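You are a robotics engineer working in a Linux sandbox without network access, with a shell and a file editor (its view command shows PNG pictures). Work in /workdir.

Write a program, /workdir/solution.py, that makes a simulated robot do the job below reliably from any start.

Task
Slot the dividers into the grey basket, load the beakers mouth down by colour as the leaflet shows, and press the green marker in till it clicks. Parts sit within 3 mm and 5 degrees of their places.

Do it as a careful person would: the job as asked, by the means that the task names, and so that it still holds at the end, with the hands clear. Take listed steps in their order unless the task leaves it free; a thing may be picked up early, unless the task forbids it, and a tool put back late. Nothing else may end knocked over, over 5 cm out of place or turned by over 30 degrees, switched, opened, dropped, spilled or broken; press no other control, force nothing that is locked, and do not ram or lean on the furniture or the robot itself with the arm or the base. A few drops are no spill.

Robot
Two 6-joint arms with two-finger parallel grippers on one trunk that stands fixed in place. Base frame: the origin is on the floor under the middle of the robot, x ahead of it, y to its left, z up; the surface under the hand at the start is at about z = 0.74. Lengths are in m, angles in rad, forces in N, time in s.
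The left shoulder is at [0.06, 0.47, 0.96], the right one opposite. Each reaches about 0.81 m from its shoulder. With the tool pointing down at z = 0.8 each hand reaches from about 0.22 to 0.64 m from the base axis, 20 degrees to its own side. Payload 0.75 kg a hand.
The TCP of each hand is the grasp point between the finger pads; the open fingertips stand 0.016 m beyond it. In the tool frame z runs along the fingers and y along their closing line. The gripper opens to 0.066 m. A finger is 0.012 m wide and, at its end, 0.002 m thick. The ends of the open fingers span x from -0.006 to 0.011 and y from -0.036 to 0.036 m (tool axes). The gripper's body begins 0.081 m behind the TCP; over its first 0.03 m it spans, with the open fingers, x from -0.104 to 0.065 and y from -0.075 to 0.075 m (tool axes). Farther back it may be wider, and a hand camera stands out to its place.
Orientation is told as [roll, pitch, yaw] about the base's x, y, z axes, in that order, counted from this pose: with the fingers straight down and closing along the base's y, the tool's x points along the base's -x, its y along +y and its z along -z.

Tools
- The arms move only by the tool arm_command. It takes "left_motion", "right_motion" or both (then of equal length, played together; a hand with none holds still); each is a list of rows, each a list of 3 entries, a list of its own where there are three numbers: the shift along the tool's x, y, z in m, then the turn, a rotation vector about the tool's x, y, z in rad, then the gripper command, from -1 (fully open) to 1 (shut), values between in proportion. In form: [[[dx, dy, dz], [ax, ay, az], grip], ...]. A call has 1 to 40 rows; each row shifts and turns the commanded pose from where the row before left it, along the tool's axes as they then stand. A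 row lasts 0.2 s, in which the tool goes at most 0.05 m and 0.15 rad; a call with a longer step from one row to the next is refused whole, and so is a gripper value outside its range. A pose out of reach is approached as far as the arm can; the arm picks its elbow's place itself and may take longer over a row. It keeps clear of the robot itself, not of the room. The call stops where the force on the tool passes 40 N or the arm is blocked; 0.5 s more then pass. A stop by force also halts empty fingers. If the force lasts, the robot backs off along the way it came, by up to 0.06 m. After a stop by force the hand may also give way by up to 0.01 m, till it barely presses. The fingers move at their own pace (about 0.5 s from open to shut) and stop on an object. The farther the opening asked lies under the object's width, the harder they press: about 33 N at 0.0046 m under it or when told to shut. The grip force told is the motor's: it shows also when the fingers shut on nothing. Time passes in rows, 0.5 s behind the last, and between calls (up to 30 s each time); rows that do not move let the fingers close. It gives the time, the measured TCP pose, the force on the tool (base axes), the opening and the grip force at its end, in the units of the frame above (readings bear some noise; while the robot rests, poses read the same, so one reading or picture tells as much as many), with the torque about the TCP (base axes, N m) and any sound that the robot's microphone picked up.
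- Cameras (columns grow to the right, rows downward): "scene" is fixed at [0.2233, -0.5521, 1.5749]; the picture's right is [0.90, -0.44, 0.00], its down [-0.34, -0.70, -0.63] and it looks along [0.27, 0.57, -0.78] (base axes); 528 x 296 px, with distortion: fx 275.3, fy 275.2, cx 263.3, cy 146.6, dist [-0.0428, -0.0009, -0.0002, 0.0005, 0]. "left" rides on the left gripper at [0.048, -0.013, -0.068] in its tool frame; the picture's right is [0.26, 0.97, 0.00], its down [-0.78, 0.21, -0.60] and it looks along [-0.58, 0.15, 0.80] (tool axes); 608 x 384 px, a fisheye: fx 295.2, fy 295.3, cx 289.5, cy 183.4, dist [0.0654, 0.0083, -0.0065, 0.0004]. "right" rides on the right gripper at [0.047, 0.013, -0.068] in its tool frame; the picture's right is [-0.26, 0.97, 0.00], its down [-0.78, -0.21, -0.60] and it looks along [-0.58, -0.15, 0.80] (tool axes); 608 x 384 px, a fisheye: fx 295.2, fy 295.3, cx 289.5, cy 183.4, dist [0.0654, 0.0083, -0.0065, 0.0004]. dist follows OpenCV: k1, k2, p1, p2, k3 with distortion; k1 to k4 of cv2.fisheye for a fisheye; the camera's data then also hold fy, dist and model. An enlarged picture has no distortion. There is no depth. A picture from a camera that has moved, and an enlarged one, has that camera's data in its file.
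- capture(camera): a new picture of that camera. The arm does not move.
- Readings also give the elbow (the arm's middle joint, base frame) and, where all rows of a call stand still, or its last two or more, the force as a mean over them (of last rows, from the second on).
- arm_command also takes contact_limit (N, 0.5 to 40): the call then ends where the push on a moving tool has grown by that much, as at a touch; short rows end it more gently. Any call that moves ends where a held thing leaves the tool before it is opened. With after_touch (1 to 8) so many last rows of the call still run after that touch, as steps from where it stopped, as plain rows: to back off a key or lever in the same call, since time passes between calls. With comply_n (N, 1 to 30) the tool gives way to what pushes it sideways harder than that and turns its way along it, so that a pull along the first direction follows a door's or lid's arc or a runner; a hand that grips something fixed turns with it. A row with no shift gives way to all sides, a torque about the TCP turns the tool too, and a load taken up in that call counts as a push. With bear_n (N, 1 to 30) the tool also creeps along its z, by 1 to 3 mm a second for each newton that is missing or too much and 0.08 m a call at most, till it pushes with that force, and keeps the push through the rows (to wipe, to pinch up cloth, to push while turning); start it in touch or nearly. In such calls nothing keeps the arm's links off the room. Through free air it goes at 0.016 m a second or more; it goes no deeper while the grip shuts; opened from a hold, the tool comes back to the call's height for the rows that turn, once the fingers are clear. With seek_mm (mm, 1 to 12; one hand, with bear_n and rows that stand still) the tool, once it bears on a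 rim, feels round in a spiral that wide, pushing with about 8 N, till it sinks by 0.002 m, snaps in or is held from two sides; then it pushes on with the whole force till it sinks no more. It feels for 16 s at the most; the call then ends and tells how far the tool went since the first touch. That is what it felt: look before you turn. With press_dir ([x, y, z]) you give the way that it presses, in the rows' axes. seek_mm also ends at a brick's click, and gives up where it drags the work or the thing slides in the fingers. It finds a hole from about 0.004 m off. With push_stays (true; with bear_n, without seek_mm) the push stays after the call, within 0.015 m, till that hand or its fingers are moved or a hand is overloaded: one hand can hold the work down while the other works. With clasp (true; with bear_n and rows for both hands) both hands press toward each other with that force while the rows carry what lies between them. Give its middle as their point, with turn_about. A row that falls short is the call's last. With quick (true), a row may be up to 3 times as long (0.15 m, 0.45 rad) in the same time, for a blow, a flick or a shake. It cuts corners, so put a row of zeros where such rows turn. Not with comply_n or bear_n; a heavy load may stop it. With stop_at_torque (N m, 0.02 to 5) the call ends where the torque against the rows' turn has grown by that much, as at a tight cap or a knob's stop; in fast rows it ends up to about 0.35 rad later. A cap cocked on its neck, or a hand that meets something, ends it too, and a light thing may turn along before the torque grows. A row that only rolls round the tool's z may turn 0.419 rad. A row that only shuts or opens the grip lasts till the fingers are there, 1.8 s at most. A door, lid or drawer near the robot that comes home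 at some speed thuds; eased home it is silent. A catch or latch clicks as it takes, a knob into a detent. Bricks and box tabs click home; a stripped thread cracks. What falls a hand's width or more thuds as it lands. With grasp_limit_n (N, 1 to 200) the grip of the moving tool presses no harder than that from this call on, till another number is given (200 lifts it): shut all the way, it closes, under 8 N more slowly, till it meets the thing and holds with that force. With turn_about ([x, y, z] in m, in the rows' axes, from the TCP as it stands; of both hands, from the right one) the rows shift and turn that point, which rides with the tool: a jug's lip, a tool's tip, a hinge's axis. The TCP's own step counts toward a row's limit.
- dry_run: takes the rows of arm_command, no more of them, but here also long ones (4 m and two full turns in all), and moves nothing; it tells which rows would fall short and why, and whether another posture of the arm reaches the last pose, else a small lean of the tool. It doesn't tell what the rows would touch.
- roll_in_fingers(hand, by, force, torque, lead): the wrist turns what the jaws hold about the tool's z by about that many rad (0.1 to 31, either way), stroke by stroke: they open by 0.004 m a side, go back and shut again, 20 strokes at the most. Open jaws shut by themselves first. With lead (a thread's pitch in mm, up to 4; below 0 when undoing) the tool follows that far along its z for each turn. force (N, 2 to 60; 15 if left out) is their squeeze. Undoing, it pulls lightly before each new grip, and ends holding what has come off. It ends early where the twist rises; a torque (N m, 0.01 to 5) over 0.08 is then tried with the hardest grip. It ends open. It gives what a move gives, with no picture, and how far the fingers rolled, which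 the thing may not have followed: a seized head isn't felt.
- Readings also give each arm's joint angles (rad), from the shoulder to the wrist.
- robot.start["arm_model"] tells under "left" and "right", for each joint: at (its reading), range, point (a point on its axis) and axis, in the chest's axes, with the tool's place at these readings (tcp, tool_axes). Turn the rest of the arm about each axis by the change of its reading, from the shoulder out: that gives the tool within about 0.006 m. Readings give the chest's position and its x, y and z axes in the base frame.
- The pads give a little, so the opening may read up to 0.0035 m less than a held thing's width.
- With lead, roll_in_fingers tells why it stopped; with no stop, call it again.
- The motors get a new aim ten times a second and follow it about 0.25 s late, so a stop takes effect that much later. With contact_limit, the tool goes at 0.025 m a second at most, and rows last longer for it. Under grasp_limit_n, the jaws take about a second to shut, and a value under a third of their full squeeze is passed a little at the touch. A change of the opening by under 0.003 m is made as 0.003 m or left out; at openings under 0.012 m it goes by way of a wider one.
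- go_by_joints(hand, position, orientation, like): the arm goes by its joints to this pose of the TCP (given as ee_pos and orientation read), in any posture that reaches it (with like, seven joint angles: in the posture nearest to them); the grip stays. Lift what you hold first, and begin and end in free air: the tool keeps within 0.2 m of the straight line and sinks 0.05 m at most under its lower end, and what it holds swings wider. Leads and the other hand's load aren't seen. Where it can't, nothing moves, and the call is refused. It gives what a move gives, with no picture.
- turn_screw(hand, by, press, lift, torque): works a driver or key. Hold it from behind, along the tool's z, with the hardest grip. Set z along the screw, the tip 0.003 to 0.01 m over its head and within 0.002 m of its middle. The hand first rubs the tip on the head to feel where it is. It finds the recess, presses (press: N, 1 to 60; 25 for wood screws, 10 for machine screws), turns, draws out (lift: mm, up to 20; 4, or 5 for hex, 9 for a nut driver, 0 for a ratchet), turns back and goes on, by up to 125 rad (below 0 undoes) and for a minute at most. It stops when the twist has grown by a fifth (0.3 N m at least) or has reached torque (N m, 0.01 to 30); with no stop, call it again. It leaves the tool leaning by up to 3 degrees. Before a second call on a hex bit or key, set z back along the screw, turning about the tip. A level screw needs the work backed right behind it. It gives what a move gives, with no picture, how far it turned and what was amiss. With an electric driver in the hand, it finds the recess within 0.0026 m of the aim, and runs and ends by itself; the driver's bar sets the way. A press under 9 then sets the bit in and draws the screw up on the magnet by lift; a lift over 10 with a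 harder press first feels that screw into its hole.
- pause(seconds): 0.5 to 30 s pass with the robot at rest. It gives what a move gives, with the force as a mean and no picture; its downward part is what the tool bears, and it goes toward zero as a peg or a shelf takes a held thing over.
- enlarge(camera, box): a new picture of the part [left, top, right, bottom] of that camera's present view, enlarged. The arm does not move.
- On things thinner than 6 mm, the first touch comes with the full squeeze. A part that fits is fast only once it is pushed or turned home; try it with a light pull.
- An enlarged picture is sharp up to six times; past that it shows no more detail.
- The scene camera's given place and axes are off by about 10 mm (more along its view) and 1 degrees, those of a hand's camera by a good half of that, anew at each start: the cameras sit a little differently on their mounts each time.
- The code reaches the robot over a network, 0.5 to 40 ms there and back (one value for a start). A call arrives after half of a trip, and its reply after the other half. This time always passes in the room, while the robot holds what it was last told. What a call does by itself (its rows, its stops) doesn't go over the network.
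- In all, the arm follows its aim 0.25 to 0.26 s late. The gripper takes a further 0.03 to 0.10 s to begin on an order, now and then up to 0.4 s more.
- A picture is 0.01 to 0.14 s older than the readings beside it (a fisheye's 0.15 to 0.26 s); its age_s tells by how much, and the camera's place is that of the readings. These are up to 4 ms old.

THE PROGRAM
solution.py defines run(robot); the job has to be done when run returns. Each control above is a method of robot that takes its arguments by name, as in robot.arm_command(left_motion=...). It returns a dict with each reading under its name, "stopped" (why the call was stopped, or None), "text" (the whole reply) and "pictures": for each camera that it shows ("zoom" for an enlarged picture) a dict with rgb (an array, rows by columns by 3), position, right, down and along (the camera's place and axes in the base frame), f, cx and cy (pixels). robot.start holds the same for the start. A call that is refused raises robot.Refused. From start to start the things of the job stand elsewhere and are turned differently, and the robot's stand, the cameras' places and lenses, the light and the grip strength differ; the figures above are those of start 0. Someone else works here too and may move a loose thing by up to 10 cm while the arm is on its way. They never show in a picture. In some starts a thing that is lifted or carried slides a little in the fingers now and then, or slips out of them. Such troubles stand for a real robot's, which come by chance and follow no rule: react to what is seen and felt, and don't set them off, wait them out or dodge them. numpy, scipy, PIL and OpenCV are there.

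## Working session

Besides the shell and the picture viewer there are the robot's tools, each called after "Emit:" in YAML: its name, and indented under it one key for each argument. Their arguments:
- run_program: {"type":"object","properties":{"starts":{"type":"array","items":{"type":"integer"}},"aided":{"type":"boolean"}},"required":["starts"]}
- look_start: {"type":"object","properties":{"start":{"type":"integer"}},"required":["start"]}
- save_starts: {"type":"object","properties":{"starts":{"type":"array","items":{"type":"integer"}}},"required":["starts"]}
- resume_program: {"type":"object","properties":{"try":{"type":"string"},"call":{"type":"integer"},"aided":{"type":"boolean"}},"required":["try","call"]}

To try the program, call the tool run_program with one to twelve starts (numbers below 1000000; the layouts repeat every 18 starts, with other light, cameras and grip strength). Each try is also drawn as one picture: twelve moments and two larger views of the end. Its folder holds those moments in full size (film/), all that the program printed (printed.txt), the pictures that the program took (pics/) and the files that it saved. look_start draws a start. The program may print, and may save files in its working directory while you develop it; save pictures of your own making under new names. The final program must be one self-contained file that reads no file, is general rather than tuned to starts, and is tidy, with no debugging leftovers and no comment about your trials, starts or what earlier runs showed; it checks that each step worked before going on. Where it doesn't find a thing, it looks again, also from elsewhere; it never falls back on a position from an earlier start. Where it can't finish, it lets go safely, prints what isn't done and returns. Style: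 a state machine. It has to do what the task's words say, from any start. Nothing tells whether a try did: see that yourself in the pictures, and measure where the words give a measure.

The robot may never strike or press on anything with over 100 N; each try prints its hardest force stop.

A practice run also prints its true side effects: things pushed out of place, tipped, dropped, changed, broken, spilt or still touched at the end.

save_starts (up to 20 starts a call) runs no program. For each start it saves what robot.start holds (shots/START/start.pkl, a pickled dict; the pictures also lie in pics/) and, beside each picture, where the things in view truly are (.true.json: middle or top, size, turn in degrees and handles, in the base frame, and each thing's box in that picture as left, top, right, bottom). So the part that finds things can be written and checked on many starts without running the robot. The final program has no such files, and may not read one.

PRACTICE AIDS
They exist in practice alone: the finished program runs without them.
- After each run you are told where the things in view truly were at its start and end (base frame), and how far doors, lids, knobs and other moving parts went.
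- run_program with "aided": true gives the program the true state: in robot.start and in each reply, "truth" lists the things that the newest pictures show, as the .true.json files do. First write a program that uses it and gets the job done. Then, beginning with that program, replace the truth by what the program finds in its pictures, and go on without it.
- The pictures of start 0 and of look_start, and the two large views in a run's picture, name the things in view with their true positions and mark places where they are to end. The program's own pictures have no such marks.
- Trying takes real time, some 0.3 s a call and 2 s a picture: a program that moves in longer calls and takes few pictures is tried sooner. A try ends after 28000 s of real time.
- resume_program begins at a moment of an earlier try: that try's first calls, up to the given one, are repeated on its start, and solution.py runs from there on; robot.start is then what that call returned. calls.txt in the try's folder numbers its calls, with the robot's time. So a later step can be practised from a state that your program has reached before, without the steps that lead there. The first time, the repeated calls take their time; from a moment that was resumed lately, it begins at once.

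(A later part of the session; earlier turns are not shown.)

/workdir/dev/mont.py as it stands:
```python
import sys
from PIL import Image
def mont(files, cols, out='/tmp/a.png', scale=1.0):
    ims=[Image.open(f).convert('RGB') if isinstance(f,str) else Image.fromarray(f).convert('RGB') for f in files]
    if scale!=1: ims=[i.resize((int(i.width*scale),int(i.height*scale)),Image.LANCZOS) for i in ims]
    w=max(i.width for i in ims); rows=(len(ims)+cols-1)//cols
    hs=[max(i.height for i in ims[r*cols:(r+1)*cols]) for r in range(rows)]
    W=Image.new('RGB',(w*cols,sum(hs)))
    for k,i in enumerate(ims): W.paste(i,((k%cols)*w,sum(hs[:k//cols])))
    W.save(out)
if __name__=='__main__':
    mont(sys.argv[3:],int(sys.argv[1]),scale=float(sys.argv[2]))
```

```bash
cd /workdir; cat src/p4*.py; cat dev/wrap.py dev/v.py dev/lib.py dev/s.sh build.sh
```

```text
# ----------------------------------------------------------------------------------------------
# Arms
# ----------------------------------------------------------------------------------------------

LINK = 0.303
WRIST_TO_TCP = 0.2
WRIST_REACH = 0.602
JOINT_STIFFNESS = np.array([43.0, 265.0, 227.0, 10.4, 37.0, 10.4])
OPEN_GAP = 0.066


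class Trouble(Exception):
    """A step did not go as it should."""


class Slipped(Trouble):
    """What the hand held has left it."""


class Chain:
    """The kinematics of one arm, from the robot's own model."""

    USED = [0, 1, 3, 4, 5, 6]

    def __init__(self, model, chest):
        self.at, self.limits = np.array(model['at'])[self.USED], np.array(model['range'])[self.USED]
        self.points = np.array(model['point'])[self.USED] + chest
        self.axes = unit(np.array(model['axis'])[self.USED])
        self.home = pose(Rotation.from_matrix(np.transpose(model['tool_axes'])).as_matrix(), chest + model['tcp'])
        self.shoulder = self.points[1]

    def _walk(self, q):
        T, frames = np.eye(4), []
        for R, point in zip(rot(self.axes * (q - self.at)[:, None]), self.points):
            frames.append(T)
            T = T @ pose(R, point - R @ point)
        return T @ self.home, np.array(frames)

    def tool(self, q):
        return self._walk(q)[0]

    def jacobian(self, q):
        T, frames = self._walk(q)
        axes = np.einsum('kij,kj->ki', frames[:, :3, :3], self.axes)
        points = np.einsum('kij,kj->ki', frames[:, :3, :3], self.points) + frames[:, :3, 3]
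        return T, np.hstack([np.cross(axes, T[:3, 3] - points), axes]).T

    def solve(self, goal, q):
        """The joint angles near q that come closest to a pose, and how far they miss it."""
        for _ in range(25):
            T, J = self.jacobian(q)
            error = np.r_[goal[:3, 3] - T[:3, 3], rotvec(goal @ inverse(T))]
            if np.abs(error).max() < 2e-6:
                break
            step = np.linalg.solve(J.T @ J + 1e-6 * np.eye(6), J.T @ error)
            q = q + step / max(1, np.abs(step).max() / 0.25)
            q[2] = max(q[2], 0.24)
        return q, np.abs(error).max()

    def to_polar(self, T):
        """Bearing, radius and height of the wrist; then the tool's swing and spin against that bearing."""
        x, y, z = apply(T, [0, 0, -WRIST_TO_TCP]) - self.shoulder
        bearing = np.arctan2(y, x)
        local = rot(-bearing * UP) @ T[:3, :3] @ TOOL_DOWN
        axis = np.cross(UP, local[:, 2])
        swing = unit(axis) * np.arctan2(np.linalg.norm(axis), local[2, 2])
        return np.array([bearing, np.hypot(x, y), z, swing[0], swing[1], yaw_of(rot(-swing) @ local)])

    def from_polar(self, polar):
        bearing, radius, height, swing_x, swing_y, spin = polar
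        R = rot(bearing * UP) @ rot([swing_x, swing_y, 0]) @ rot(spin * UP) @ TOOL_DOWN
        return pose(R, self.shoulder + radius * heading(bearing) + height * UP + WRIST_TO_TCP * R[:, 2])

    def _wrist(self, T):
        """Bearing, elevation and distance of the wrist from the shoulder, and how much farther it could go."""
        x, y, z = np.moveaxis(T[..., :3, 3] - WRIST_TO_TCP * T[..., :3, 2] - self.shoulder, -1, 0)
        elevation, distance = np.arctan2(z, np.hypot(x, y)), np.sqrt(x * x + y * y + z * z)
        reach = np.minimum(WRIST_REACH, 2 * LINK * np.cos(np.maximum(0.21 - elevation, 0)))
        return np.arctan2(y, x), elevation, distance, reach - distance

    def spare(self, T):
        return self._wrist(T)[3]

    def posture(self, T):
        """The forearm's roll, the wrist's bend and the hand's spin at any array of poses."""
        bearing, elevation, distance, _ = self._wrist(T)
        slope = (elevation - np.arccos(np.minimum(distance / (2 * LINK), 1)))[..., None]
        forearm, axis = heading(bearing) * np.cos(slope) + UP * np.sin(slope), T[..., :3, 2]
        hinge = unit(np.cross(forearm, axis))
        roll = np.arccos(np.clip((hinge * heading(bearing + np.pi / 2)).sum(-1), -1, 1))
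        spin = np.arctan2((hinge * T[..., :3, 0]).sum(-1), (hinge * T[..., :3, 1]).sum(-1))
        return roll, np.arccos(np.clip((forearm * axis).sum(-1), -1, 1)), spin

    def slack(self, T):
        """How much farther than these poses the wrist could go; below zero they are out of reach."""
        bearing, elevation, distance, spare = self._wrist(T)
        roll, bend, spin = self.posture(T)
        easy = (roll < 1.3) & (bend > 0.4) & (bend < 2.05) & (np.abs(spin) < 2.85 - 0.35 * roll)
        return np.where(easy & (np.abs(bearing) < 1.75) & (distance * np.cos(elevation) > 0.2), spare, -1.0)

    def lean_in(self, T, pivot, spare=0.002):
        """The pose T, leant towards the shoulder about a pivot just as far as the reach demands."""
        axis = unit(np.cross(pivot - self.shoulder, UP))
        for angle in np.arange(0, 0.6, 0.004):
            leant = about(pivot, pose(rot(angle * axis))) @ T
            if self.spare(leant) >= spare:
                break
        return leant


class Friction:
    """Learns how far each joint stays behind its command: a sag, and a band against its way of moving."""

    BAND = np.radians([0.10, 0.85, 0.36, 0.15, 0.2, 0.2])
    SCATTER = np.radians([0.08, 0.12, 0.15, 0.13, 0.15, 0.14])

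    def __init__(self):
        self.state = np.column_stack([np.zeros(6), self.BAND])
        self.spread = np.array([np.diag([band, 0.25 * band]) ** 2 for band in self.BAND])

    def lag(self, way):
        return self.state[:, 0] + way * self.state[:, 1]

    def loosen(self, travel):
        self.spread[:, 0, 0] += (self.BAND * (0.04 + np.minimum(1.2 * travel, 0.7))) ** 2

    def learn(self, lag, way, sliding):
        surprise = lag - self.lag(way)
        for joint in np.flatnonzero((way != 0) & (sliding | (way * surprise > -self.SCATTER))):
            h, spread = np.array([1, way[joint]]), self.spread[joint]
            gain = spread @ h / (h @ spread @ h + self.SCATTER[joint] ** 2)
            change = surprise[joint] if sliding[joint] else surprise[joint] + way[joint] * self.SCATTER[joint]
            self.state[joint] += gain * change
            self.spread[joint] = spread - np.outer(gain, h @ spread)


class Arm:
    """Moves a hand to true poses, allowing for the joints' offsets and friction."""

    def __init__(self, robot, side):
        start = robot.start
        self.robot, self.side = robot, side
        self.chain = Chain(start['arm_model'][side], np.array(start['chest position']))
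        self.offsets, self.grip, self.sounds = np.zeros(6), -1.0, []
        self.load = self.hold = None
        self._take(start)
        self.lens = View(start['pictures'][side])
        self.mount = self.finger_mount = self.told_mount = inverse(self.tool) @ self.lens.pose
        self.command = self.q.copy()
        self.friction = Friction()

    tool = property(lambda self: self.chain.tool(self.q + self.offsets))
    camera = property(lambda self: self.tool @ self.mount)
    gap = property(lambda self: self.reply[self.side + '_finger_gap'])
    holds = property(lambda self: self.load is not None and self.gap > max(0.0012, self.load.width - 0.008))

    def spine(self):
        """Points along the hand and the forearm."""
        tcp, wrist = apply(self.tool, [[0, 0, 0], [0, 0, -WRIST_TO_TCP]])
        return np.vstack([np.linspace(tcp, wrist, 4), np.linspace(wrist, self.reply[self.side + '_elbow'], 4)])

    def _take(self, reply):
        self.reply = reply
        R = Rotation.from_euler('xyz', reply[self.side + '_orientation']).as_matrix() @ TOOL_DOWN
        rough = np.array(reply[self.side + '_joint angles'])[Chain.USED]
        self.q = self.chain.solve(pose(R, reply[self.side + '_ee_pos']), rough)[0]
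        if reply.get('heard'):
            self.sounds.append(reply['heard'])
        if self.load:
            self.load.T = self.tool @ self.hold

    def _check_load(self):
        if self.load and not self.holds:
            raise Slipped(f'the {self.load.name} has left the {self.side} hand')

    def _send(self, rows, **options):
        self._take(self.robot.arm_command(**{self.side + '_motion': rows}, **options))
        note('lag', self.side, self.q, self.command, self.reply[self.side + '_ft_force'], self.reply[self.side + '_wrist_torque'])
        stopped = bool(self.reply['stopped']) or 'short by' in self.reply['text']
        if stopped:
            self.command = self.q + self.friction.lag(0)
            self.friction.loosen(1)
        self._check_load()
        return not stopped

    def _joint_path(self, path):
        q, angles = self.q + self.offsets, []
        for T in path:
            q, miss = self.chain.solve(T, q)
            read = q - self.offsets
            if miss > 0.001 or np.any(read < self.chain.limits[:, 0]) or np.any(read > self.chain.limits[:, 1]):
                raise Trouble(f'a pose is out of the {self.side} arm\'s reach')
            angles.append(read)
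        return angles

    def follow(self, path, free=True, rest=1, **options):
        """Leads the tool through true poses, one a row, and tells whether it got through them all.

        Free moves, which touch nothing, also teach the arm how far its joints lag.
        """
        angles = self._joint_path(path)
        rows, last = [], self.chain.tool(self.command)
        way, farthest, turning = np.zeros(6), self.q, self.q
        for q in angles:
            moving = (np.abs(q - farthest) > 7e-4) | ((q - farthest) * way > 0)
            turning = np.where(moving & (np.sign(q - farthest) != way), farthest, turning)
            way, farthest = np.where(moving, np.sign(q - farthest), way), np.where(moving, q, farthest)
            self.command = q + self.friction.lag(way)
            self.command[2] = max(self.command[2], 0.26)
            T = self.chain.tool(self.command)
            rows += self._rows(inverse(last) @ T)
            last = T
        rows += self._rows(np.eye(4)) * rest
        self.friction.loosen(np.abs(angles[-1] - self.q)[:3].max())
        for first in range(0, len(rows), 40):
            if not self._send(rows[first:first + 40], **options):
                return False
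        if free:
            self.friction.learn(self.command - self.q, way, (self.q - turning) * way > 0.0015)
        return True

    def _rows(self, step):
        way, turn = step[:3, 3], rotvec(step)
        count = int(max(np.linalg.norm(way) / 0.049, np.linalg.norm(turn) / 0.148)) + 1
        return [[(rot(-turn * i / count) @ way / count).tolist(), (turn / count).tolist(), float(self.grip)]
                for i in range(count)]

    def _go(self, path, **options):
        if not self.follow(path, **options):
            raise Trouble(f'the {self.side} arm was stopped on its way')

    def line(self, goal, step=0.012, **options):
        """Goes straight to a pose."""
        start = self.tool
        way, angles = goal[:3, 3] - start[:3, 3], rotvec(goal @ inverse(start))
        count = int(max(np.linalg.norm(way) / step, np.linalg.norm(angles) / (5 * step))) + 1
        self._go([between(start, goal, k / count) for k in range(1, count + 1)], **options)

    def hoist(self, T, height, step=0.012, **options):
        """Goes straight up or down to some height above the pose T, leaning only where the reach demands it."""
        now = self.tool[2, 3] - T[2, 3]
        self._go([self.above(T, h) for h in np.linspace(now, height, int(abs(height - now) / step) + 2)[1:]], **options)

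    def swing(self, goal, step=0.04):
        """Goes to a pose on an arc round the shoulder, without dipping, starting and ending gently."""
        start = self.tool
        a, b = self.chain.to_polar(start), self.chain.to_polar(goal)
        change, length = b - a, np.linalg.norm(goal[:3, 3] - start[:3, 3])
        angle = max(np.linalg.norm(change[3:5]), abs(change[5] + change[0]), abs(change[5]))
        count, path = int(max(length / step, angle / (3.2 * step))) + 2, []
        for s in 0.5 - 0.5 * np.cos(np.arange(1, count) / count * np.pi):
            polar = a + s * change
            polar[2] += max(0, start[2, 3] + s * (goal[2, 3] - start[2, 3]) - self.chain.from_polar(polar)[2, 3])
            polar[1] = min(polar[1], np.sqrt(WRIST_REACH ** 2 - polar[2] ** 2))
            path.append(self.chain.from_polar(polar))
        self._go(path + [goal])

    def above(self, T, height):
        """The pose T, raised by some height and leant in if it would be out of reach there."""
        raised = shift(0, 0, height) @ T
        return self.chain.lean_in(raised, raised[:3, 3] - 0.05 * UP)

    def miss(self, goal, point=PINCH):
        """How far the tool is from a pose: the shift of a point in its frame and the turn, in the base's axes."""
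        return np.r_[apply(goal, point) - apply(self.tool, point), rotvec(goal @ inverse(self.tool))]

    def _jacobian(self, point):
        tool, J = self.chain.jacobian(self.q + self.offsets)
        J[:3] += np.cross(J[3:].T, tool[:3, :3] @ point).T
        return J

    def settle(self, goal, points=(PINCH,), level=0.0008, height=0.002, tries=7):
        """Corrects the tool's pose in free air, sparing the joints, until some points in its frame are at their goals."""
        weight = np.array([0.0002, 0.0002, 0.0008, 0.008, 0.008, 0.005] * len(points)) ** -2
        for attempt in range(tries + 1):
            errors = np.array([self.miss(goal, point) for point in points])
            worst = max(np.hypot(*errors.T[:2]).max() / level, np.abs(errors[:, 2]).max() / height,
                        np.linalg.norm(errors[0, 3:]) / 0.02)
            there = worst < 1 + max(0, attempt - 3) / 5
            if there or attempt == tries:
                say('  settle', attempt, errors[:, :3].ravel() * 1e3)
                return there
            J = np.vstack([self._jacobian(point) for point in points])
            change = np.linalg.solve(J.T @ (J * weight[:, None]) + np.eye(6) / 0.015 ** 2, J.T @ (weight * errors.ravel()))
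            self.follow([self.chain.tool(self.q + self.offsets + change)])

    def lower(self, goal, point=PINCH, step=0.007, within=0.001, most=0.008):
        """Sinks straight to a pose in short steps, pressing lightly at most, and tells whether it got there."""
        extra = 0.0
        for _ in range(40):
            height = -self.miss(goal, point)[2]
            if height < within:
                return True
            wanted = max(height - step, 0)
            if extra > most or not self.follow([shift(0, 0, wanted - extra) @ goal], free=False):
                break
            extra = max(extra + np.clip(0.6 * (-self.miss(goal, point)[2] - wanted), -0.002, 0.003), -0.002)
        return False

    def push(self, goal, force, point=PINCH, rows=4):
        """Bears straight down with a force at the pose goal, by leading each joint as far as it will yield."""
        strain = self._jacobian(point)[2] * -force / JOINT_STIFFNESS
        target = self._joint_path([goal])[0] + strain + self.friction.lag(np.tanh(strain / Friction.BAND))
        poses = [self.chain.tool(self.command + s * (target - self.command)) for s in np.linspace(0, 1, rows + 1)]
        self.command = target
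        return self._send(sum((self._rows(inverse(a) @ b) for a, b in zip(poses, poses[1:])), []) + self._rows(np.eye(4)))

    def relax(self):
        """Takes the strain out of the joints, so that the hand stays where it is when it lets go."""
        self.push(self.tool, 0.0, rows=2)

    def wait(self, seconds=0.5):
        self._take(self.robot.pause(seconds=seconds))

    def set_gap(self, gap, squeeze=200):
        self.grip, self.load = float(np.clip(1 - 2 * gap / OPEN_GAP, -1, 1)), None
        self._send(self._rows(np.eye(4)), grasp_limit_n=squeeze)

    def bear(self, part, T):
        """Notes that the fingers hold a part, which is at the pose T now."""
        self.load, self.hold, part.T = part, inverse(self.tool) @ T, T

    def frame(self, points):
        """The box of this hand's picture that holds some points, or None if enlarging would not pay."""
        uv, size = self.lens.project(apply(inverse(self.camera), points)), self.lens.size
        low, high = np.clip(uv.min(0) - 12, 0, size), np.clip(uv.max(0) + 12, 0, size)
        half = np.minimum(np.maximum((high - low) / 2, max(52, 0.3 * np.max(high - low))), size / 2)
        middle = np.clip((low + high) / 2, half, size - half)
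        return np.int32(np.r_[middle - half, middle + half]).tolist() if half.max() < 190 else None

    def look(self, points=None):
        """A picture from this hand's camera with the fingers masked, enlarged round some points if any are given."""
        self.wait()
        self._check_load()
        box = None if points is None else self.frame(points)
        if box is None:
            view = View(self.robot.capture(camera=self.side)['pictures'][self.side])
        else:
            view = View(self.robot.enlarge(camera=self.side, box=box)['pictures']['zoom'])
        view.arm, view.q, view.pose = self, self.q, self.camera
        block_fingers(view, self.mount, self.gap)
        return view


class Calibration:
    """Finds the joints' offsets and the cameras' mounts from the hands' views of the basket.

    The unknowns are twelve for each arm and the basket's (x, y, yaw).
    """

    ARM_SIGMA = np.r_[np.radians([1.2, 0.5, 0.6, 2.5, 1.2, 1.5]), [0.0004] * 3, [0.006] * 3]
    FIT_SIGMA = np.r_[[0.0002] * 3, [0.0012] * 3]

    def __init__(self, arms, basket):
        self.arms, self.sightings = list(arms), []
        self.x = np.r_[np.zeros(24), basket[0, 3], basket[1, 3], yaw_of(basket)]
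        self._solve()

    basket = property(lambda self: flat_pose(*self.x[24:]))

    def _columns(self, arm):
        return np.r_[12 * self.arms.index(arm) + np.arange(12), 24, 25, 26]

    def _error(self, arm, q, T):
        """How a sighting differs from the basket's expected pose, and the slope of that."""
        x, basket = self.x[self._columns(arm)], self.basket
        tool, J = arm.chain.jacobian(q + x[:6])
        error = pose_vector(inverse(tool @ small_pose(x[6:12]) @ arm.finger_mount @ T) @ basket)
        twists = np.hstack([J, np.kron(np.eye(2), tool[:3, :3])])
        twists[:3] += np.cross(twists[3:].T, basket[:3, 3] - tool[:3, 3]).T
        return error, np.kron(np.eye(2), basket[:3, :3].T) @ np.hstack([-twists, np.eye(6)[:, [0, 1, 5]]])

    def _expected_spread(self, view):
        J, columns = self._error(view.arm, view.q, inverse(view.pose) @ self.basket)[1], self._columns(view.arm)
        return J @ self.covariance[np.ix_(columns, columns)] @ J.T

    def _fit_spread(self, fit):
        return 9 * np.linalg.inv(fit.information + np.eye(6)) + np.diag(self.FIT_SIGMA ** 2)

    def doubt(self, view):
        """How far the basket may lie from where a view should show it: shift and turn."""
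        sigma = np.sqrt(np.diag(self._expected_spread(view)))
        return np.clip(2.5 * sigma[:3].max(), 0.003, 0.03), max(2 * sigma[3:].max(), 0.01)

    def surprise(self, view, fit):
        """How many standard deviations a fit lies from the basket's expected pose."""
        error = self._error(view.arm, view.q, fit.T)[0]
        return np.sqrt(error @ np.linalg.solve(self._fit_spread(fit) + self._expected_spread(view), error))

    def add(self, view, fit):
        self.sightings.append((view.arm, view.q, fit.T, np.linalg.inv(self._fit_spread(fit))))
        self._solve()

    def _solve(self):
        prior = np.r_[self.ARM_SIGMA, self.ARM_SIGMA, 0.05, 0.05, 0.3] ** -2
        for _ in range(3):
            H, pull = np.diag(prior), np.r_[-prior[:24] * self.x[:24], 0, 0, 0]
            for arm, q, T, weight in self.sightings:
                (error, J), columns = self._error(arm, q, T), self._columns(arm)
                weight = weight / (1 + error @ weight @ error / 60)
                H[np.ix_(columns, columns)] += J.T @ weight @ J
                pull[columns] -= J.T @ weight @ error
            self.covariance = np.linalg.inv(H)
            self.x = self.x + self.covariance @ pull
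        for arm, x in zip(self.arms, self.x[:24].reshape(2, 12)):
            arm.offsets, arm.mount = x[:6], small_pose(x[6:]) @ arm.finger_mount




# ---- development only: log of everything ----
import pickle, traceback, time as _time, sys as _sys
LOG = []
def note(*a):
    LOG.append(('note',) + a)
_look = Arm.look
def _logged_look(self, box=None):
    v = _look(self, box)
    LOG.append(('view', self.side, _sys._getframe(1).f_code.co_name + '/' + _sys._getframe(2).f_code.co_name, SPY.picture, dict(pose=v.pose.copy(), mount=self.mount.copy(), gap=self.gap, q=self.q.copy(), tool=self.tool, clock=self.reply['clock']), SPY.truth))
    return v
Arm.look = _logged_look
class Spy:
    def __init__(s, robot):
        s.robot, s.start, s.Refused = robot, robot.start, robot.Refused
        s.truth = robot.start.get('truth'); s.picture = None; s.clock = 0; s.known = {}
    def __getattr__(s, name):
        f = getattr(s.robot, name)
        def call(**kw):
            if s.clock > 2600: raise RuntimeError('too long')
            r = f(**kw)
            if r.get('pictures'):
                s.picture = dict(list(r['pictures'].values())[0]); s.truth = r.get('truth')
                s.picture['rgb'] = cv2.imencode('.png', s.picture['rgb'])[1]
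            else:
                s.clock = r.get('clock', s.clock)
                LOG.append(('call', name, {k: (v if 'motion' not in k else len(v)) for k, v in kw.items()}, {k: v for k, v in r.items() if k not in ('pictures', 'truth')}))
                extra = [l for l in r['text'].split('\n') if l.split(':')[0].split('_')[0].split(' ')[0] not in ('clock', 'left', 'right', 'chest') or 'short' in l]
                if extra or r.get('stopped'): say('  [%s %s]' % (list(kw)[0][:5], ' | '.join(extra)[:200]))
            return r
        return call
_lines = []
def say(*a):
    np.set_printoptions(precision=2, suppress=True, linewidth=200)
    _lines.append('%6.1f ' % SPY.clock + ' '.join(str(x) for x in a)); note('say', _lines[-1])
_run = run
def run(robot):
    global SPY
    SPY = Spy(robot); t0 = _time.time()
    try:
        _run(SPY)
    except Exception:
        say(traceback.format_exc()); print(traceback.format_exc()[-600:])
    finally:
        say('wall %.0f' % (_time.time() - t0))
        LOG.append(('start', {k: v for k, v in robot.start.items() if k != 'pictures'}))
        pickle.dump(LOG, open('log.pkl', 'wb')); open('say.txt', 'w').write('\n'.join(_lines) + '\n')
# v.py run t1 t2 ... : pictures at these times with the fits made in them
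from lib import *
log=load(sys.argv[1]); V=[e for e in log if e[0]=='view']; F=fits_of(log); ims=[]
for a in sys.argv[2:]:
    t=float(a); e=min(V,key=lambda e:abs(e[4]['clock']-t)); v=view_of(e); im=bright(v.rgb,0.65).copy()
    for f in F:
        if f[0] is e:
            p=make(f[1],f[3]); v2=v; T=inverse(f[4] if len(f)>4 else v.pose)@p.T
            for u in v.project(apply(T,p.visible(v,T,[]).point)): im[int(u[1]+.5):int(u[1]+2.5),int(u[0]+.5):int(u[0]+2.5)]=(255,0,255) if 'red' not in p.name else (0,255,255)
    cv2.putText(im,'%s %.1f'%(e[1],e[4]['clock']),(4,16),0,0.55,(0,255,0),2); ims.append(im)
mont(ims,3 if len(ims)!=4 else 2,scale=float(os.environ.get('S',0.9)))
import sys, pickle, glob, time
sys.path.insert(0,'/workdir/dev')
for _f in sorted(glob.glob('/workdir/src/p*.py')): exec(compile(open(_f).read(), _f, 'exec'))
from mont import mont
np.set_printoptions(precision=2,suppress=True,linewidth=170)
def load(run): return pickle.load(open(glob.glob(f'/workdir/runs/{run}/log.pkl')[0],'rb'))
def rpose(r,h): return pose(Rotation.from_euler('xyz', r[h + '_orientation']).as_matrix() @ TOOL_DOWN, r[h + '_ee_pos'])
def true_basket(t):
    T=flat_pose(*t['centre'][:2],np.radians(t['yaw'])); return T@shift(0,0.013,0)
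def draw(view, edges, T, im=None, col=(0,255,0), s=1):
    if im is None:
        im=view.rgb.copy(); im[view.blocked>0]=im[view.blocked>0]*0.7+np.array([40,0,40])
        if s!=1: im=cv2.resize(im,None,fx=s,fy=s,interpolation=cv2.INTER_CUBIC)
    uv=view.project(apply(T,edges.point))
    for u in uv[view.inside(uv,1)]:
        u=np.round((u+0.5)*s-0.5).astype(int); im[u[1],u[0]]=col
        if s>1: im[u[1]:u[1]+2,u[0]:u[0]+2]=col
    return im
CAMERA_MOUNT = {'left': pose(rot([-0.54395, -0.4188, 1.26416]), [0.0474, -0.0126, -0.0678]),
                'right': pose(rot([-0.44819, -0.5825, 1.75955]), [0.0474, 0.0126, -0.0678])}
def last(s='*'): return sorted(glob.glob(f'/workdir/runs/*_start{s}'))[-1].split('/')[-1]
def view_of(e):
    p=dict(e[3]); p['rgb']=cv2.imdecode(p['rgb'],1); v=View(p); v.pose=e[4]['pose']; v.info=e[4]; block_fingers(v,e[4]['mount'],e[4]['gap']); return v
def fits_of(log):
    out=[];v=None
    for e in log:
        if e[0]=='view': v=e
        if e[0]=='note' and e[1]=='part': out.append((v,)+e[2:])
    return out
def make(name,T):
    return Divider(name.split()[0],T) if 'divider' in name else Marker(T) if 'marker' in name else Beaker(name.split()[0],T)
def bright(im,g=0.6): return np.uint8(255*(im/255.)**g)
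import os
def say(*a):
    if os.environ.get('V'): print(*a)
def note(*a): pass
#!/bin/bash
# s.sh run from to : compact say.txt between two times
awk -v a=${2:-0} -v b=${3:-99999} '$1+0>=a && $1+0<=b' /workdir/runs/$1/say.txt | grep -v -E "${4:-calibrate (left|right)|found }" | sed -E 's/ +/ /g; s/\[ /[/g; s/ \]/]/g' | cut -c1-130
#!/bin/bash
# build.sh            -> final program;  build.sh dev [extra.py] -> with logging (and another run())
cd /workdir
if [ "$1" = dev ]; then cat src/p*.py $2 dev/wrap.py > solution.py
else cat src/p*.py | grep -v -E '^\s*(say|note)\(' > solution.py; fi
python3 -m py_compile solution.py && rm -rf __pycache__ && wc -l solution.py
```

```bash
cd /workdir; dev/s.sh 018_start2 1245 1410 'settle|calibrate'; dev/s.sh 018_start2 2160 2385 'settle|calibrate'
```

```text
1255.0 basket right 0.82 197 [0.23 0.49 -0.23 0.55 1.5 -0.71]
1255.0 sight red beaker 0.91 127 [1. 1.] [0.87 -1.1 0. 0. 0. 0.] True
1255.0 sight blue beaker 0.00 0 [1. 1.] [-0. -0. 0. 0. 0. 0.] False
1255.0 placed red beaker [1.41 0.] True
1255.0 CHOOSE
1255.0 INSPECT
1264.4 basket left 0.85 145 [-0.04 -0.21 -0.61 0.58 1.2 -2.43]
1264.4 sight red beaker 0.95 124 [1. 1.] [-1.05 -0.48 0. 0. 0. 0.] True
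1264.4 sight yellow beaker 0.94 107 [1. 1.] [0.4 0.45 0. 0. 0. 0.] True
1264.4 sight blue beaker 0.80 90 [1. 1.] [0.4 0.12 0. 0. 0. 0.] True
1264.4 sight red beaker 1.00 92 [1. 1.] [-0.97 -0.85 0. 0. 0. 0.] True
1264.4 sight yellow beaker 0.85 98 [1. 1.] [-0.84 -0.61 0. 0. 0. -0.] True
1264.4 sight yellow beaker 0.91 131 [1. 1.] [-0.86 -0.08 0. 0. 0. 0.01] True
1275.3 basket right 0.88 172 [0.14 0.21 -0.25 -0.36 2.38 2.04]
1275.3 sight blue beaker 0.00 0 [1. 1.] [-0. -0. 0. 0. 0. 0.] False
1275.3 sight red beaker 0.90 93 [1. 1.] [0.73 0.57 0. 0. 0. -0.] True
1275.3 sight yellow beaker 0.99 67 [1. 1.] [-0.7 0.17 0. 0. 0. 0.] True
1275.3 sight blue beaker 0.99 83 [1. 1.] [0.6 1.43 0. 0. 0. -0.] True
1275.3 sight blue beaker 0.95 86 [1. 1.] [-0.14 0.36 0. 0. 0. 0.] True
1275.3 sight red beaker 0.86 95 [1. 1.] [-0.15 -0.17 0. 0. 0. -0.] True
1275.3 sight yellow beaker 1.00 101 [1. 1.] [0.69 0.43 0. 0. 0. 0.] True
1275.3 CHOOSE
1275.3 move left blue beaker from [545.79 140.95 746.] to [543.14 139.68 746.] final tilt 0.10
1275.3 PICK
1291.2 sight blue beaker 0.74 118 [1. 1.] [-0.41 -2.25 0. 0. 0. -0.02] True
1295.2 gap 47.300000000000004 [0.74 -0.59 0.59 -1.02 0.4 -1.37]
1296.7 SET
1304.4 basket left 0.78 57 [-0.17 -1.39 -0.18 0.14 -0.9 -1.6]
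1304.4 basket left 0.77 57 [-0.14 -1.38 -0.18 -0.01 -0.9 -1.68]
1305.7 basket right 0.87 207 [0.54 -0.18 -0.97 0.27 0.91 0.75]
1305.7 held left 0.81 105 [-0.18 -0.06 0.72 -3.45 3.05 0.]
1305.7 sight blue beaker 0.00 0 [0. 0.] [-0. 0. 0. 0. 0. 0.] False
1305.7 sight blue beaker 0.00 0 [0. 0.] [0. 0. 0. 0. 0. 0.] False
1305.7 sight blue beaker 0.00 0 [0. 0.] [0. 0. 0. 0. 0. 0.] False
1305.7 sight blue beaker 0.00 0 [0. 0.] [0. 0. 0. 0. 0. 0.] False
1305.7 sight red beaker 0.12 1 [0. 0.] [1.42 -0.6 0. 0. 0. -0.] False
1310.3 basket left 0.69 39 [-1.2 -0.63 1.03 0.09 -0.17 -1.76]
1310.3 basket left 0.00 0 [0. 0. 0. 0. 0. 0.]
1311.5 basket right 0.88 160 [0.72 -0.29 -0.62 -0.51 -0.32 -1.03]
1311.5 held left 0.85 111 [-0.11 0.05 0.07 -1.02 -1.45 0.]
1316.7 down [-0.37 -0.11 -1.15 -1.29 2.15 -2.68]
1317.8 CHECK
1328.8 basket left 0.88 115 [0.13 -0.83 -0.31 0.31 0.01 -0.79]
1328.8 sight blue beaker 0.95 143 [1. 1.] [0.21 1.13 0. 0. 0. 0.01] True
1328.8 placed blue beaker [1.15 0.] True
1328.8 CHOOSE
1328.8 INSPECT
1332.1 basket left 0.88 150 [-0.1 -0.2 -0.21 0.3 1.43 -1.41]
1332.1 sight red beaker 0.96 110 [1. 1.] [-0.79 -0.56 0. 0. 0. 0.] True
1332.1 sight yellow beaker 0.94 105 [1. 1.] [0.64 -0.33 0. 0. 0. 0.] True
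1332.1 sight blue beaker 0.82 90 [1. 1.] [0.2 -0.3 0. 0. 0. 0.] True
1332.1 sight red beaker 0.88 46 [0.88 1.] [-1.12 0.01 0. 0. 0. -0.] True
1332.1 sight red beaker 0.98 90 [1. 1.] [-0.04 0.01 0. 0. 0. 0.] True
1332.1 sight yellow beaker 0.80 90 [1. 1.] [-0.83 -0.25 0. 0. 0. -0.] True
1332.1 sight yellow beaker 0.88 133 [1. 1.] [-0.08 -0.07 0. 0. 0. 0.] True
1342.9 basket right 0.87 168 [-0.45 0.59 -0.23 -0.8 2.11 3.47]
1342.9 sight blue beaker 0.00 0 [1. 1.] [-0. -0. 0. 0. 0. -0.] False
1342.9 sight red beaker 0.91 93 [1. 1.] [0.92 0.65 0. 0. 0. -0.] True
1342.9 sight yellow beaker 0.99 75 [1. 1.] [-0.63 0.5 0. 0. 0. -0.] True
1342.9 sight blue beaker 0.98 82 [1. 1.] [-0.11 1.59 0. 0. 0. 0.] True
1342.9 sight blue beaker 0.99 91 [1. 1.] [-0.02 0.76 0. 0. 0. -0.] True
1342.9 sight red beaker 0.87 97 [1. 1.] [1.08 -0.03 0. 0. 0. -0.] True
1342.9 sight yellow beaker 1.00 101 [1. 1.] [0.6 0.27 0. 0. 0. -0.] True
1342.9 CHOOSE
1342.9 move left blue beaker from [544.9 141.31 746.] to [542.56 139.91 746.] final tilt 0.10
1342.9 PICK
1358.6 sight blue beaker 0.72 116 [1. 1.] [0.87 -1.85 0. 0. 0. -0.03] True
1365.3 gap 45.5 [-1.47 -1.28 -2.26 1.23 12.41 -2.52]
1366.9 SET
1374.6 basket left 0.70 49 [-0.21 -1.49 -0.93 -0.04 -0.34 -0.01]
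1374.6 basket left 0.75 51 [-0.35 -1.18 -0.53 0.09 0.31 -3.33]
1375.8 basket right 0.86 200 [1.05 -0.25 -0.92 -0.39 0.66 -1.92]
1375.8 held left 0.75 97 [-0.34 -0.22 1.73 -16.27 2.75 -0.]
1375.8 sight blue beaker 0.00 0 [0. 0.] [0. -0. 0. 0. 0. 0.] False
1375.8 sight blue beaker 0.00 0 [0. 0.] [0. -0. 0. 0. 0. 0.] False
1375.8 sight blue beaker 0.00 0 [0. 0.] [0. -0. 0. 0. 0. 0.] False
1375.8 sight blue beaker 0.00 0 [0. 0.] [0. -0. 0. 0. 0. 0.] False
1375.8 sight red beaker 0.04 1 [0.08 0.] [-11.2 2.03 0. 0. 0. -0.] False
1381.3 basket left 0.70 29 [0.71 -1.25 0.53 0.45 0.05 3.68]
1381.3 basket left 0.00 0 [0. -0. -0. 0. 0. 0.]
1382.5 basket right 0.87 156 [1.12 0.12 -0.49 -0.15 -0.4 -3.13]
1382.5 held left 0.89 114 [0.38 0.33 -0.33 -4.57 5.07 0.]
1392.5 down [0.18 -0.46 -1.02 1.95 2.44 -2.54]
1393.4 CHECK
1404.1 basket left 0.89 114 [0.58 -1.07 -0.27 -0.57 -0.23 -2.69]
1404.1 sight blue beaker 0.90 132 [1. 1.] [-0.97 0.58 0. 0. 0. 0.] True
1404.1 placed blue beaker [1.13 0.] True
1404.1 CHOOSE
1404.1 INSPECT
1407.4 basket left 0.86 162 [0.01 0.53 -0.11 0.53 0.67 -0.39]
1407.4 sight red beaker 0.98 119 [1. 1.] [-0.8 -0.76 0. 0. 0. 0.] True
1407.4 sight yellow beaker 0.91 103 [1. 1.] [0.64 -0.53 0. 0. 0. -0.] True
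1407.4 sight blue beaker 0.84 94 [1. 1.] [0.18 -0.69 0. 0. 0. 0.] True
1407.4 sight red beaker 0.99 91 [1. 1.] [0.01 0.02 0. 0. 0. 0.] True
1407.4 sight yellow beaker 0.86 98 [1. 1.] [-0.64 -0.43 0. 0. 0. 0.] True
1407.4 sight yellow beaker 0.89 132 [1. 1.] [0.19 0.03 0. 0. 0. 0.01] True
2160.9 basket left 0.87 112 [0.49 -1.01 0.04 -0.7 0.21 -1.01]
2160.9 sight blue beaker 0.93 136 [1. 1.] [-0.96 0.08 0. 0. 0. -0.] True
2160.9 placed blue beaker [0.96 0.] True
2160.9 CHOOSE
2160.9 INSPECT
2164.0 basket left 0.87 154 [-0.22 0.43 -0.37 0.48 0.75 -2.49]
2164.0 sight red beaker 0.94 110 [1. 1.] [-0.82 -0.73 0. 0. 0. 0.] True
2164.0 sight yellow beaker 0.93 108 [1. 1.] [0.66 -0.69 0. 0. 0. -0.] True
2164.0 sight blue beaker 0.81 90 [1. 1.] [0.16 -0.65 0. 0. 0. 0.] True
2164.0 sight red beaker 0.98 90 [1. 1.] [0.12 -0.08 0. 0. 0. -0.] True
2164.0 sight yellow beaker 0.74 84 [1. 1.] [-0.67 0.04 0. 0. 0. 0.] True
2164.0 sight yellow beaker 0.89 134 [1. 1.] [0.02 -0.01 0. 0. 0. 0.] True
2174.6 basket right 0.88 168 [-0.05 -0.03 -0.36 -0.62 1.19 3.76]
2174.6 sight blue beaker 0.00 0 [1. 1.] [-0. -0. 0. 0. 0. 0.] False
2174.6 sight red beaker 0.96 93 [1. 1.] [0.94 0.79 0. 0. 0. -0.] True
2174.6 sight yellow beaker 0.97 73 [1. 1.] [-0.6 0.72 0. 0. 0. 0.] True
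2174.6 sight blue beaker 0.99 82 [1. 1.] [-0.04 1.41 0. 0. 0. -0.] True
2174.6 sight blue beaker 0.90 83 [1. 1.] [-0.19 0.34 0. 0. 0. 0.] True
2174.6 sight red beaker 0.84 96 [1. 1.] [0.17 0.09 0. 0. 0. 0.] True
2174.6 sight yellow beaker 0.97 100 [1. 1.] [1.19 -0.05 0. 0. 0. -0.] True
2174.6 CHOOSE
2174.6 move left green marker from [359.42 321.28 754.] to [429.92 -34.08 792.] final tilt -0.25
2174.6 PICK
2188.1 sight green marker 1.00 124 [1. 1.] [1.39 0.03 0. 0. 0. -0.] True
2200.2 gap 20.299999999999997 [-1.17 -0.35 -2.29 -0.09 4.32 5.29]
2201.7 PRESS
2216.1 basket left 0.88 113 [-0.76 -0.1 -0.04 -1.83 -1.49 -4.]
2217.2 held left 1.00 77 [0.66 0.23 1.01 -10.35 3.61 0.]
2223.3 basket left 0.93 72 [0.19 0.73 -0.11 0.15 0.03 1.81]
2223.3 basket left 0.93 72 [0.23 0.75 -0.11 0.22 -0.27 1.41]
2224.6 basket right 0.48 132 [-0.08 0.8 -0.14 -0.44 0.92 11.33]
2224.6 basket right 0.56 153 [-0.22 -1.34 1.64 -1.34 -0.56 -5.46]
2224.6 TROUBLE the basket is not where it was
2224.6 RECOVER
2238.8 basket right 0.85 168 [0.83 0.32 -0.45 -0.85 2.02 3.27]
2238.8 sight blue beaker 0.00 0 [1. 1.] [-0. -0. 0. 0. 0. 0.] False
2238.8 CHOOSE
2238.8 PRESS
2255.6 basket left 0.91 104 [-0.93 -0.25 -0.05 -1.17 -0.17 -3.7]
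2256.7 held left 1.00 75 [0.53 0.03 -0.12 -4.22 0.45 0.]
2260.9 basket left 0.93 73 [0.04 0.59 -0.42 0.55 0.35 2.39]
2260.9 basket left 0.93 73 [0.03 0.58 -0.42 0.58 0.37 2.46]
2262.1 basket right 0.53 145 [-0.86 0.29 0.68 -0.2 1.57 10.44]
2262.1 basket right 0.58 163 [-0.34 -0.54 1.03 -1.22 2.41 2.02]
2262.1 TROUBLE the basket is not where it was
2262.1 RECOVER
2276.2 basket right 0.86 170 [0.97 0.02 -0.32 -1.63 2.18 3.1]
2276.2 sight blue beaker 0.00 0 [1. 1.] [-0. -0. 0. 0. 0. 0.] False
2276.2 CHOOSE
2276.2 PRESS
2293.1 basket left 0.88 105 [-0.49 0.32 -0.24 -0.21 -0.46 -2.58]
2294.2 held left 1.00 75 [0.53 0.02 -0.02 -1.6 1.88 -0.]
2299.2 basket left 0.92 69 [-0.48 0.24 -0.3 0.44 0.29 1.63]
2299.2 basket left 0.93 70 [-0.48 0.24 -0.29 0.45 0.3 1.65]
2300.4 basket right 0.58 162 [-1.59 -2.57 3.64 -0.51 0.77 3.28]
2300.4 basket right 0.74 198 [1.52 0.33 -0.3 -1.17 1.19 -1.05]
2301.8 held left 0.99 73 [-0.14 -0.17 0.61 6.53 -4.75 -0.]
2309.5 in [0.07 0.41 -5.66 5.61 -0.24 -3.75]
2311.0 [left_ heard: snap]
2311.0 push 10 [1. -3.32 0.08 -21.24 11.69 7.93] [-0.9, -3.0, 11.5]
2313.1 CHECK
2328.2 basket left 0.82 99 [-2.64 1.85 0.11 1.23 0.49 1.14]
2328.2 basket left 0.82 99 [-2.63 1.85 0.1 1.27 0.41 1.28]
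2331.0 basket left 0.88 137 [-1.85 1.8 -0.27 0.66 1.73 1.4]
2331.0 sight green marker 0.00 0 [0. 0.] [0. 0. 0. 0. 0. -0.] False
2331.0 placed green marker [0. 0.] True
2331.0 CHOOSE
2331.0 INSPECT
2333.5 basket left 0.90 134 [0.09 0.3 -0.22 0.15 2.18 0.32]
2333.5 sight red beaker 0.94 131 [1. 1.] [-1.11 -0.57 0. 0. 0. -0.] True
2333.5 sight yellow beaker 0.98 62 [0.96 1.] [0.3 -0.98 0. 0. 0. 0.] True
2333.5 sight blue beaker 0.77 84 [1. 1.] [0.41 -0.29 0. 0. 0. -0.] True
2333.5 sight yellow beaker 0.70 70 [1. 1.] [-1.12 -0.27 0. 0. 0. 0.] True
2333.5 sight yellow beaker 0.84 135 [1. 1.] [-0.03 -0.09 0. 0. 0. 0.01] True
2333.5 sight blue beaker 0.91 88 [0.96 1.] [0.22 0.23 0. 0. 0. 0.] True
2344.3 basket right 0.88 157 [0.69 -0.26 -0.33 -0.18 1.97 2.23]
2344.3 sight green marker 0.00 0 [0. 0.] [-0. 0. 0. 0. 0. 0.] False
2344.3 sight green marker 1.00 23 [0. 0.] [-6.7 -1.6 0. 0. 0. -0.] False
2344.3 sight blue beaker 0.00 0 [1. 1.] [-0. -0. 0. 0. 0. 0.] False
2344.3 sight red beaker 0.92 92 [1. 1.] [0.83 0.79 0. 0. 0. -0.] True
2344.3 sight yellow beaker 1.00 71 [1. 1.] [-0.28 0.58 0. 0. 0. 0.] True
2344.3 sight blue beaker 0.99 82 [1. 1.] [0.14 0.17 0. 0. 0. -0.] True
2344.3 sight blue beaker 0.97 88 [1. 1.] [-0.24 0.2 0. 0. 0. 0.] True
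2344.3 sight red beaker 0.86 95 [1. 1.] [-0.29 0.15 0. 0. 0. -0.] True
2344.3 sight yellow beaker 1.00 100 [1. 1.] [0.87 0.32 0. 0. 0. -0.] True
2344.3 CHOOSE
2344.3 SCAN
2349.1 sight green marker 0.00 0 [0. 0.] [-0.87 -0.53 0. 0. 0. -0.] False
2352.5 sight green marker 0.00 0 [0. 0.] [0. -0. 0. 0. 0. -0.] False
2352.5 sight green marker 0.00 0 [0. 0.] [0. -0. 0. 0. 0. -0.] False
2356.0 sight green marker 0.00 0 [0. 0.] [0. -0. 0. 0. 0. 0.] False
2356.0 sight green marker 0.00 0 [0. 0.] [0. -0. 0. 0. 0. 0.] False
2366.4 sight red beaker 0.23 3 [1. 1.] [0.18 0.67 0. 0. 0. -0.] False
2369.9 sight green marker 1.00 47 [0.58 1.] [-0.04 0.38 0. 0. 0. -0.] True
2369.9 found green marker [430.39 -63.19 754.]
2369.9 CHOOSE
2369.9 move right green marker from [430.39 -63.19 754.] to [430.37 -31.65 792.] final tilt 0.10
2369.9 PICK
2381.7 sight green marker 0.00 0 [1. 0.] [0. 0. 0. 0. 0. 0.] False
2381.7 gone green marker [430.39 -63.19 754.]
2381.7 sight green marker 0.00 0 [0. 0.] [0. 0. 0. 0. 0. 0.] False
2381.7 sight green marker 0.00 0 [0. 0.] [0. 0. 0. 0. 0. 0.] False
2381.7 CHOOSE
2381.7 SCAN
```

```bash
cd /workdir/dev; S=0.8 python3 v.py 018_start2 1264.4 1275.3 1291.2 1328.8 2224.6 2331.0
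```

```text
(no output)
```

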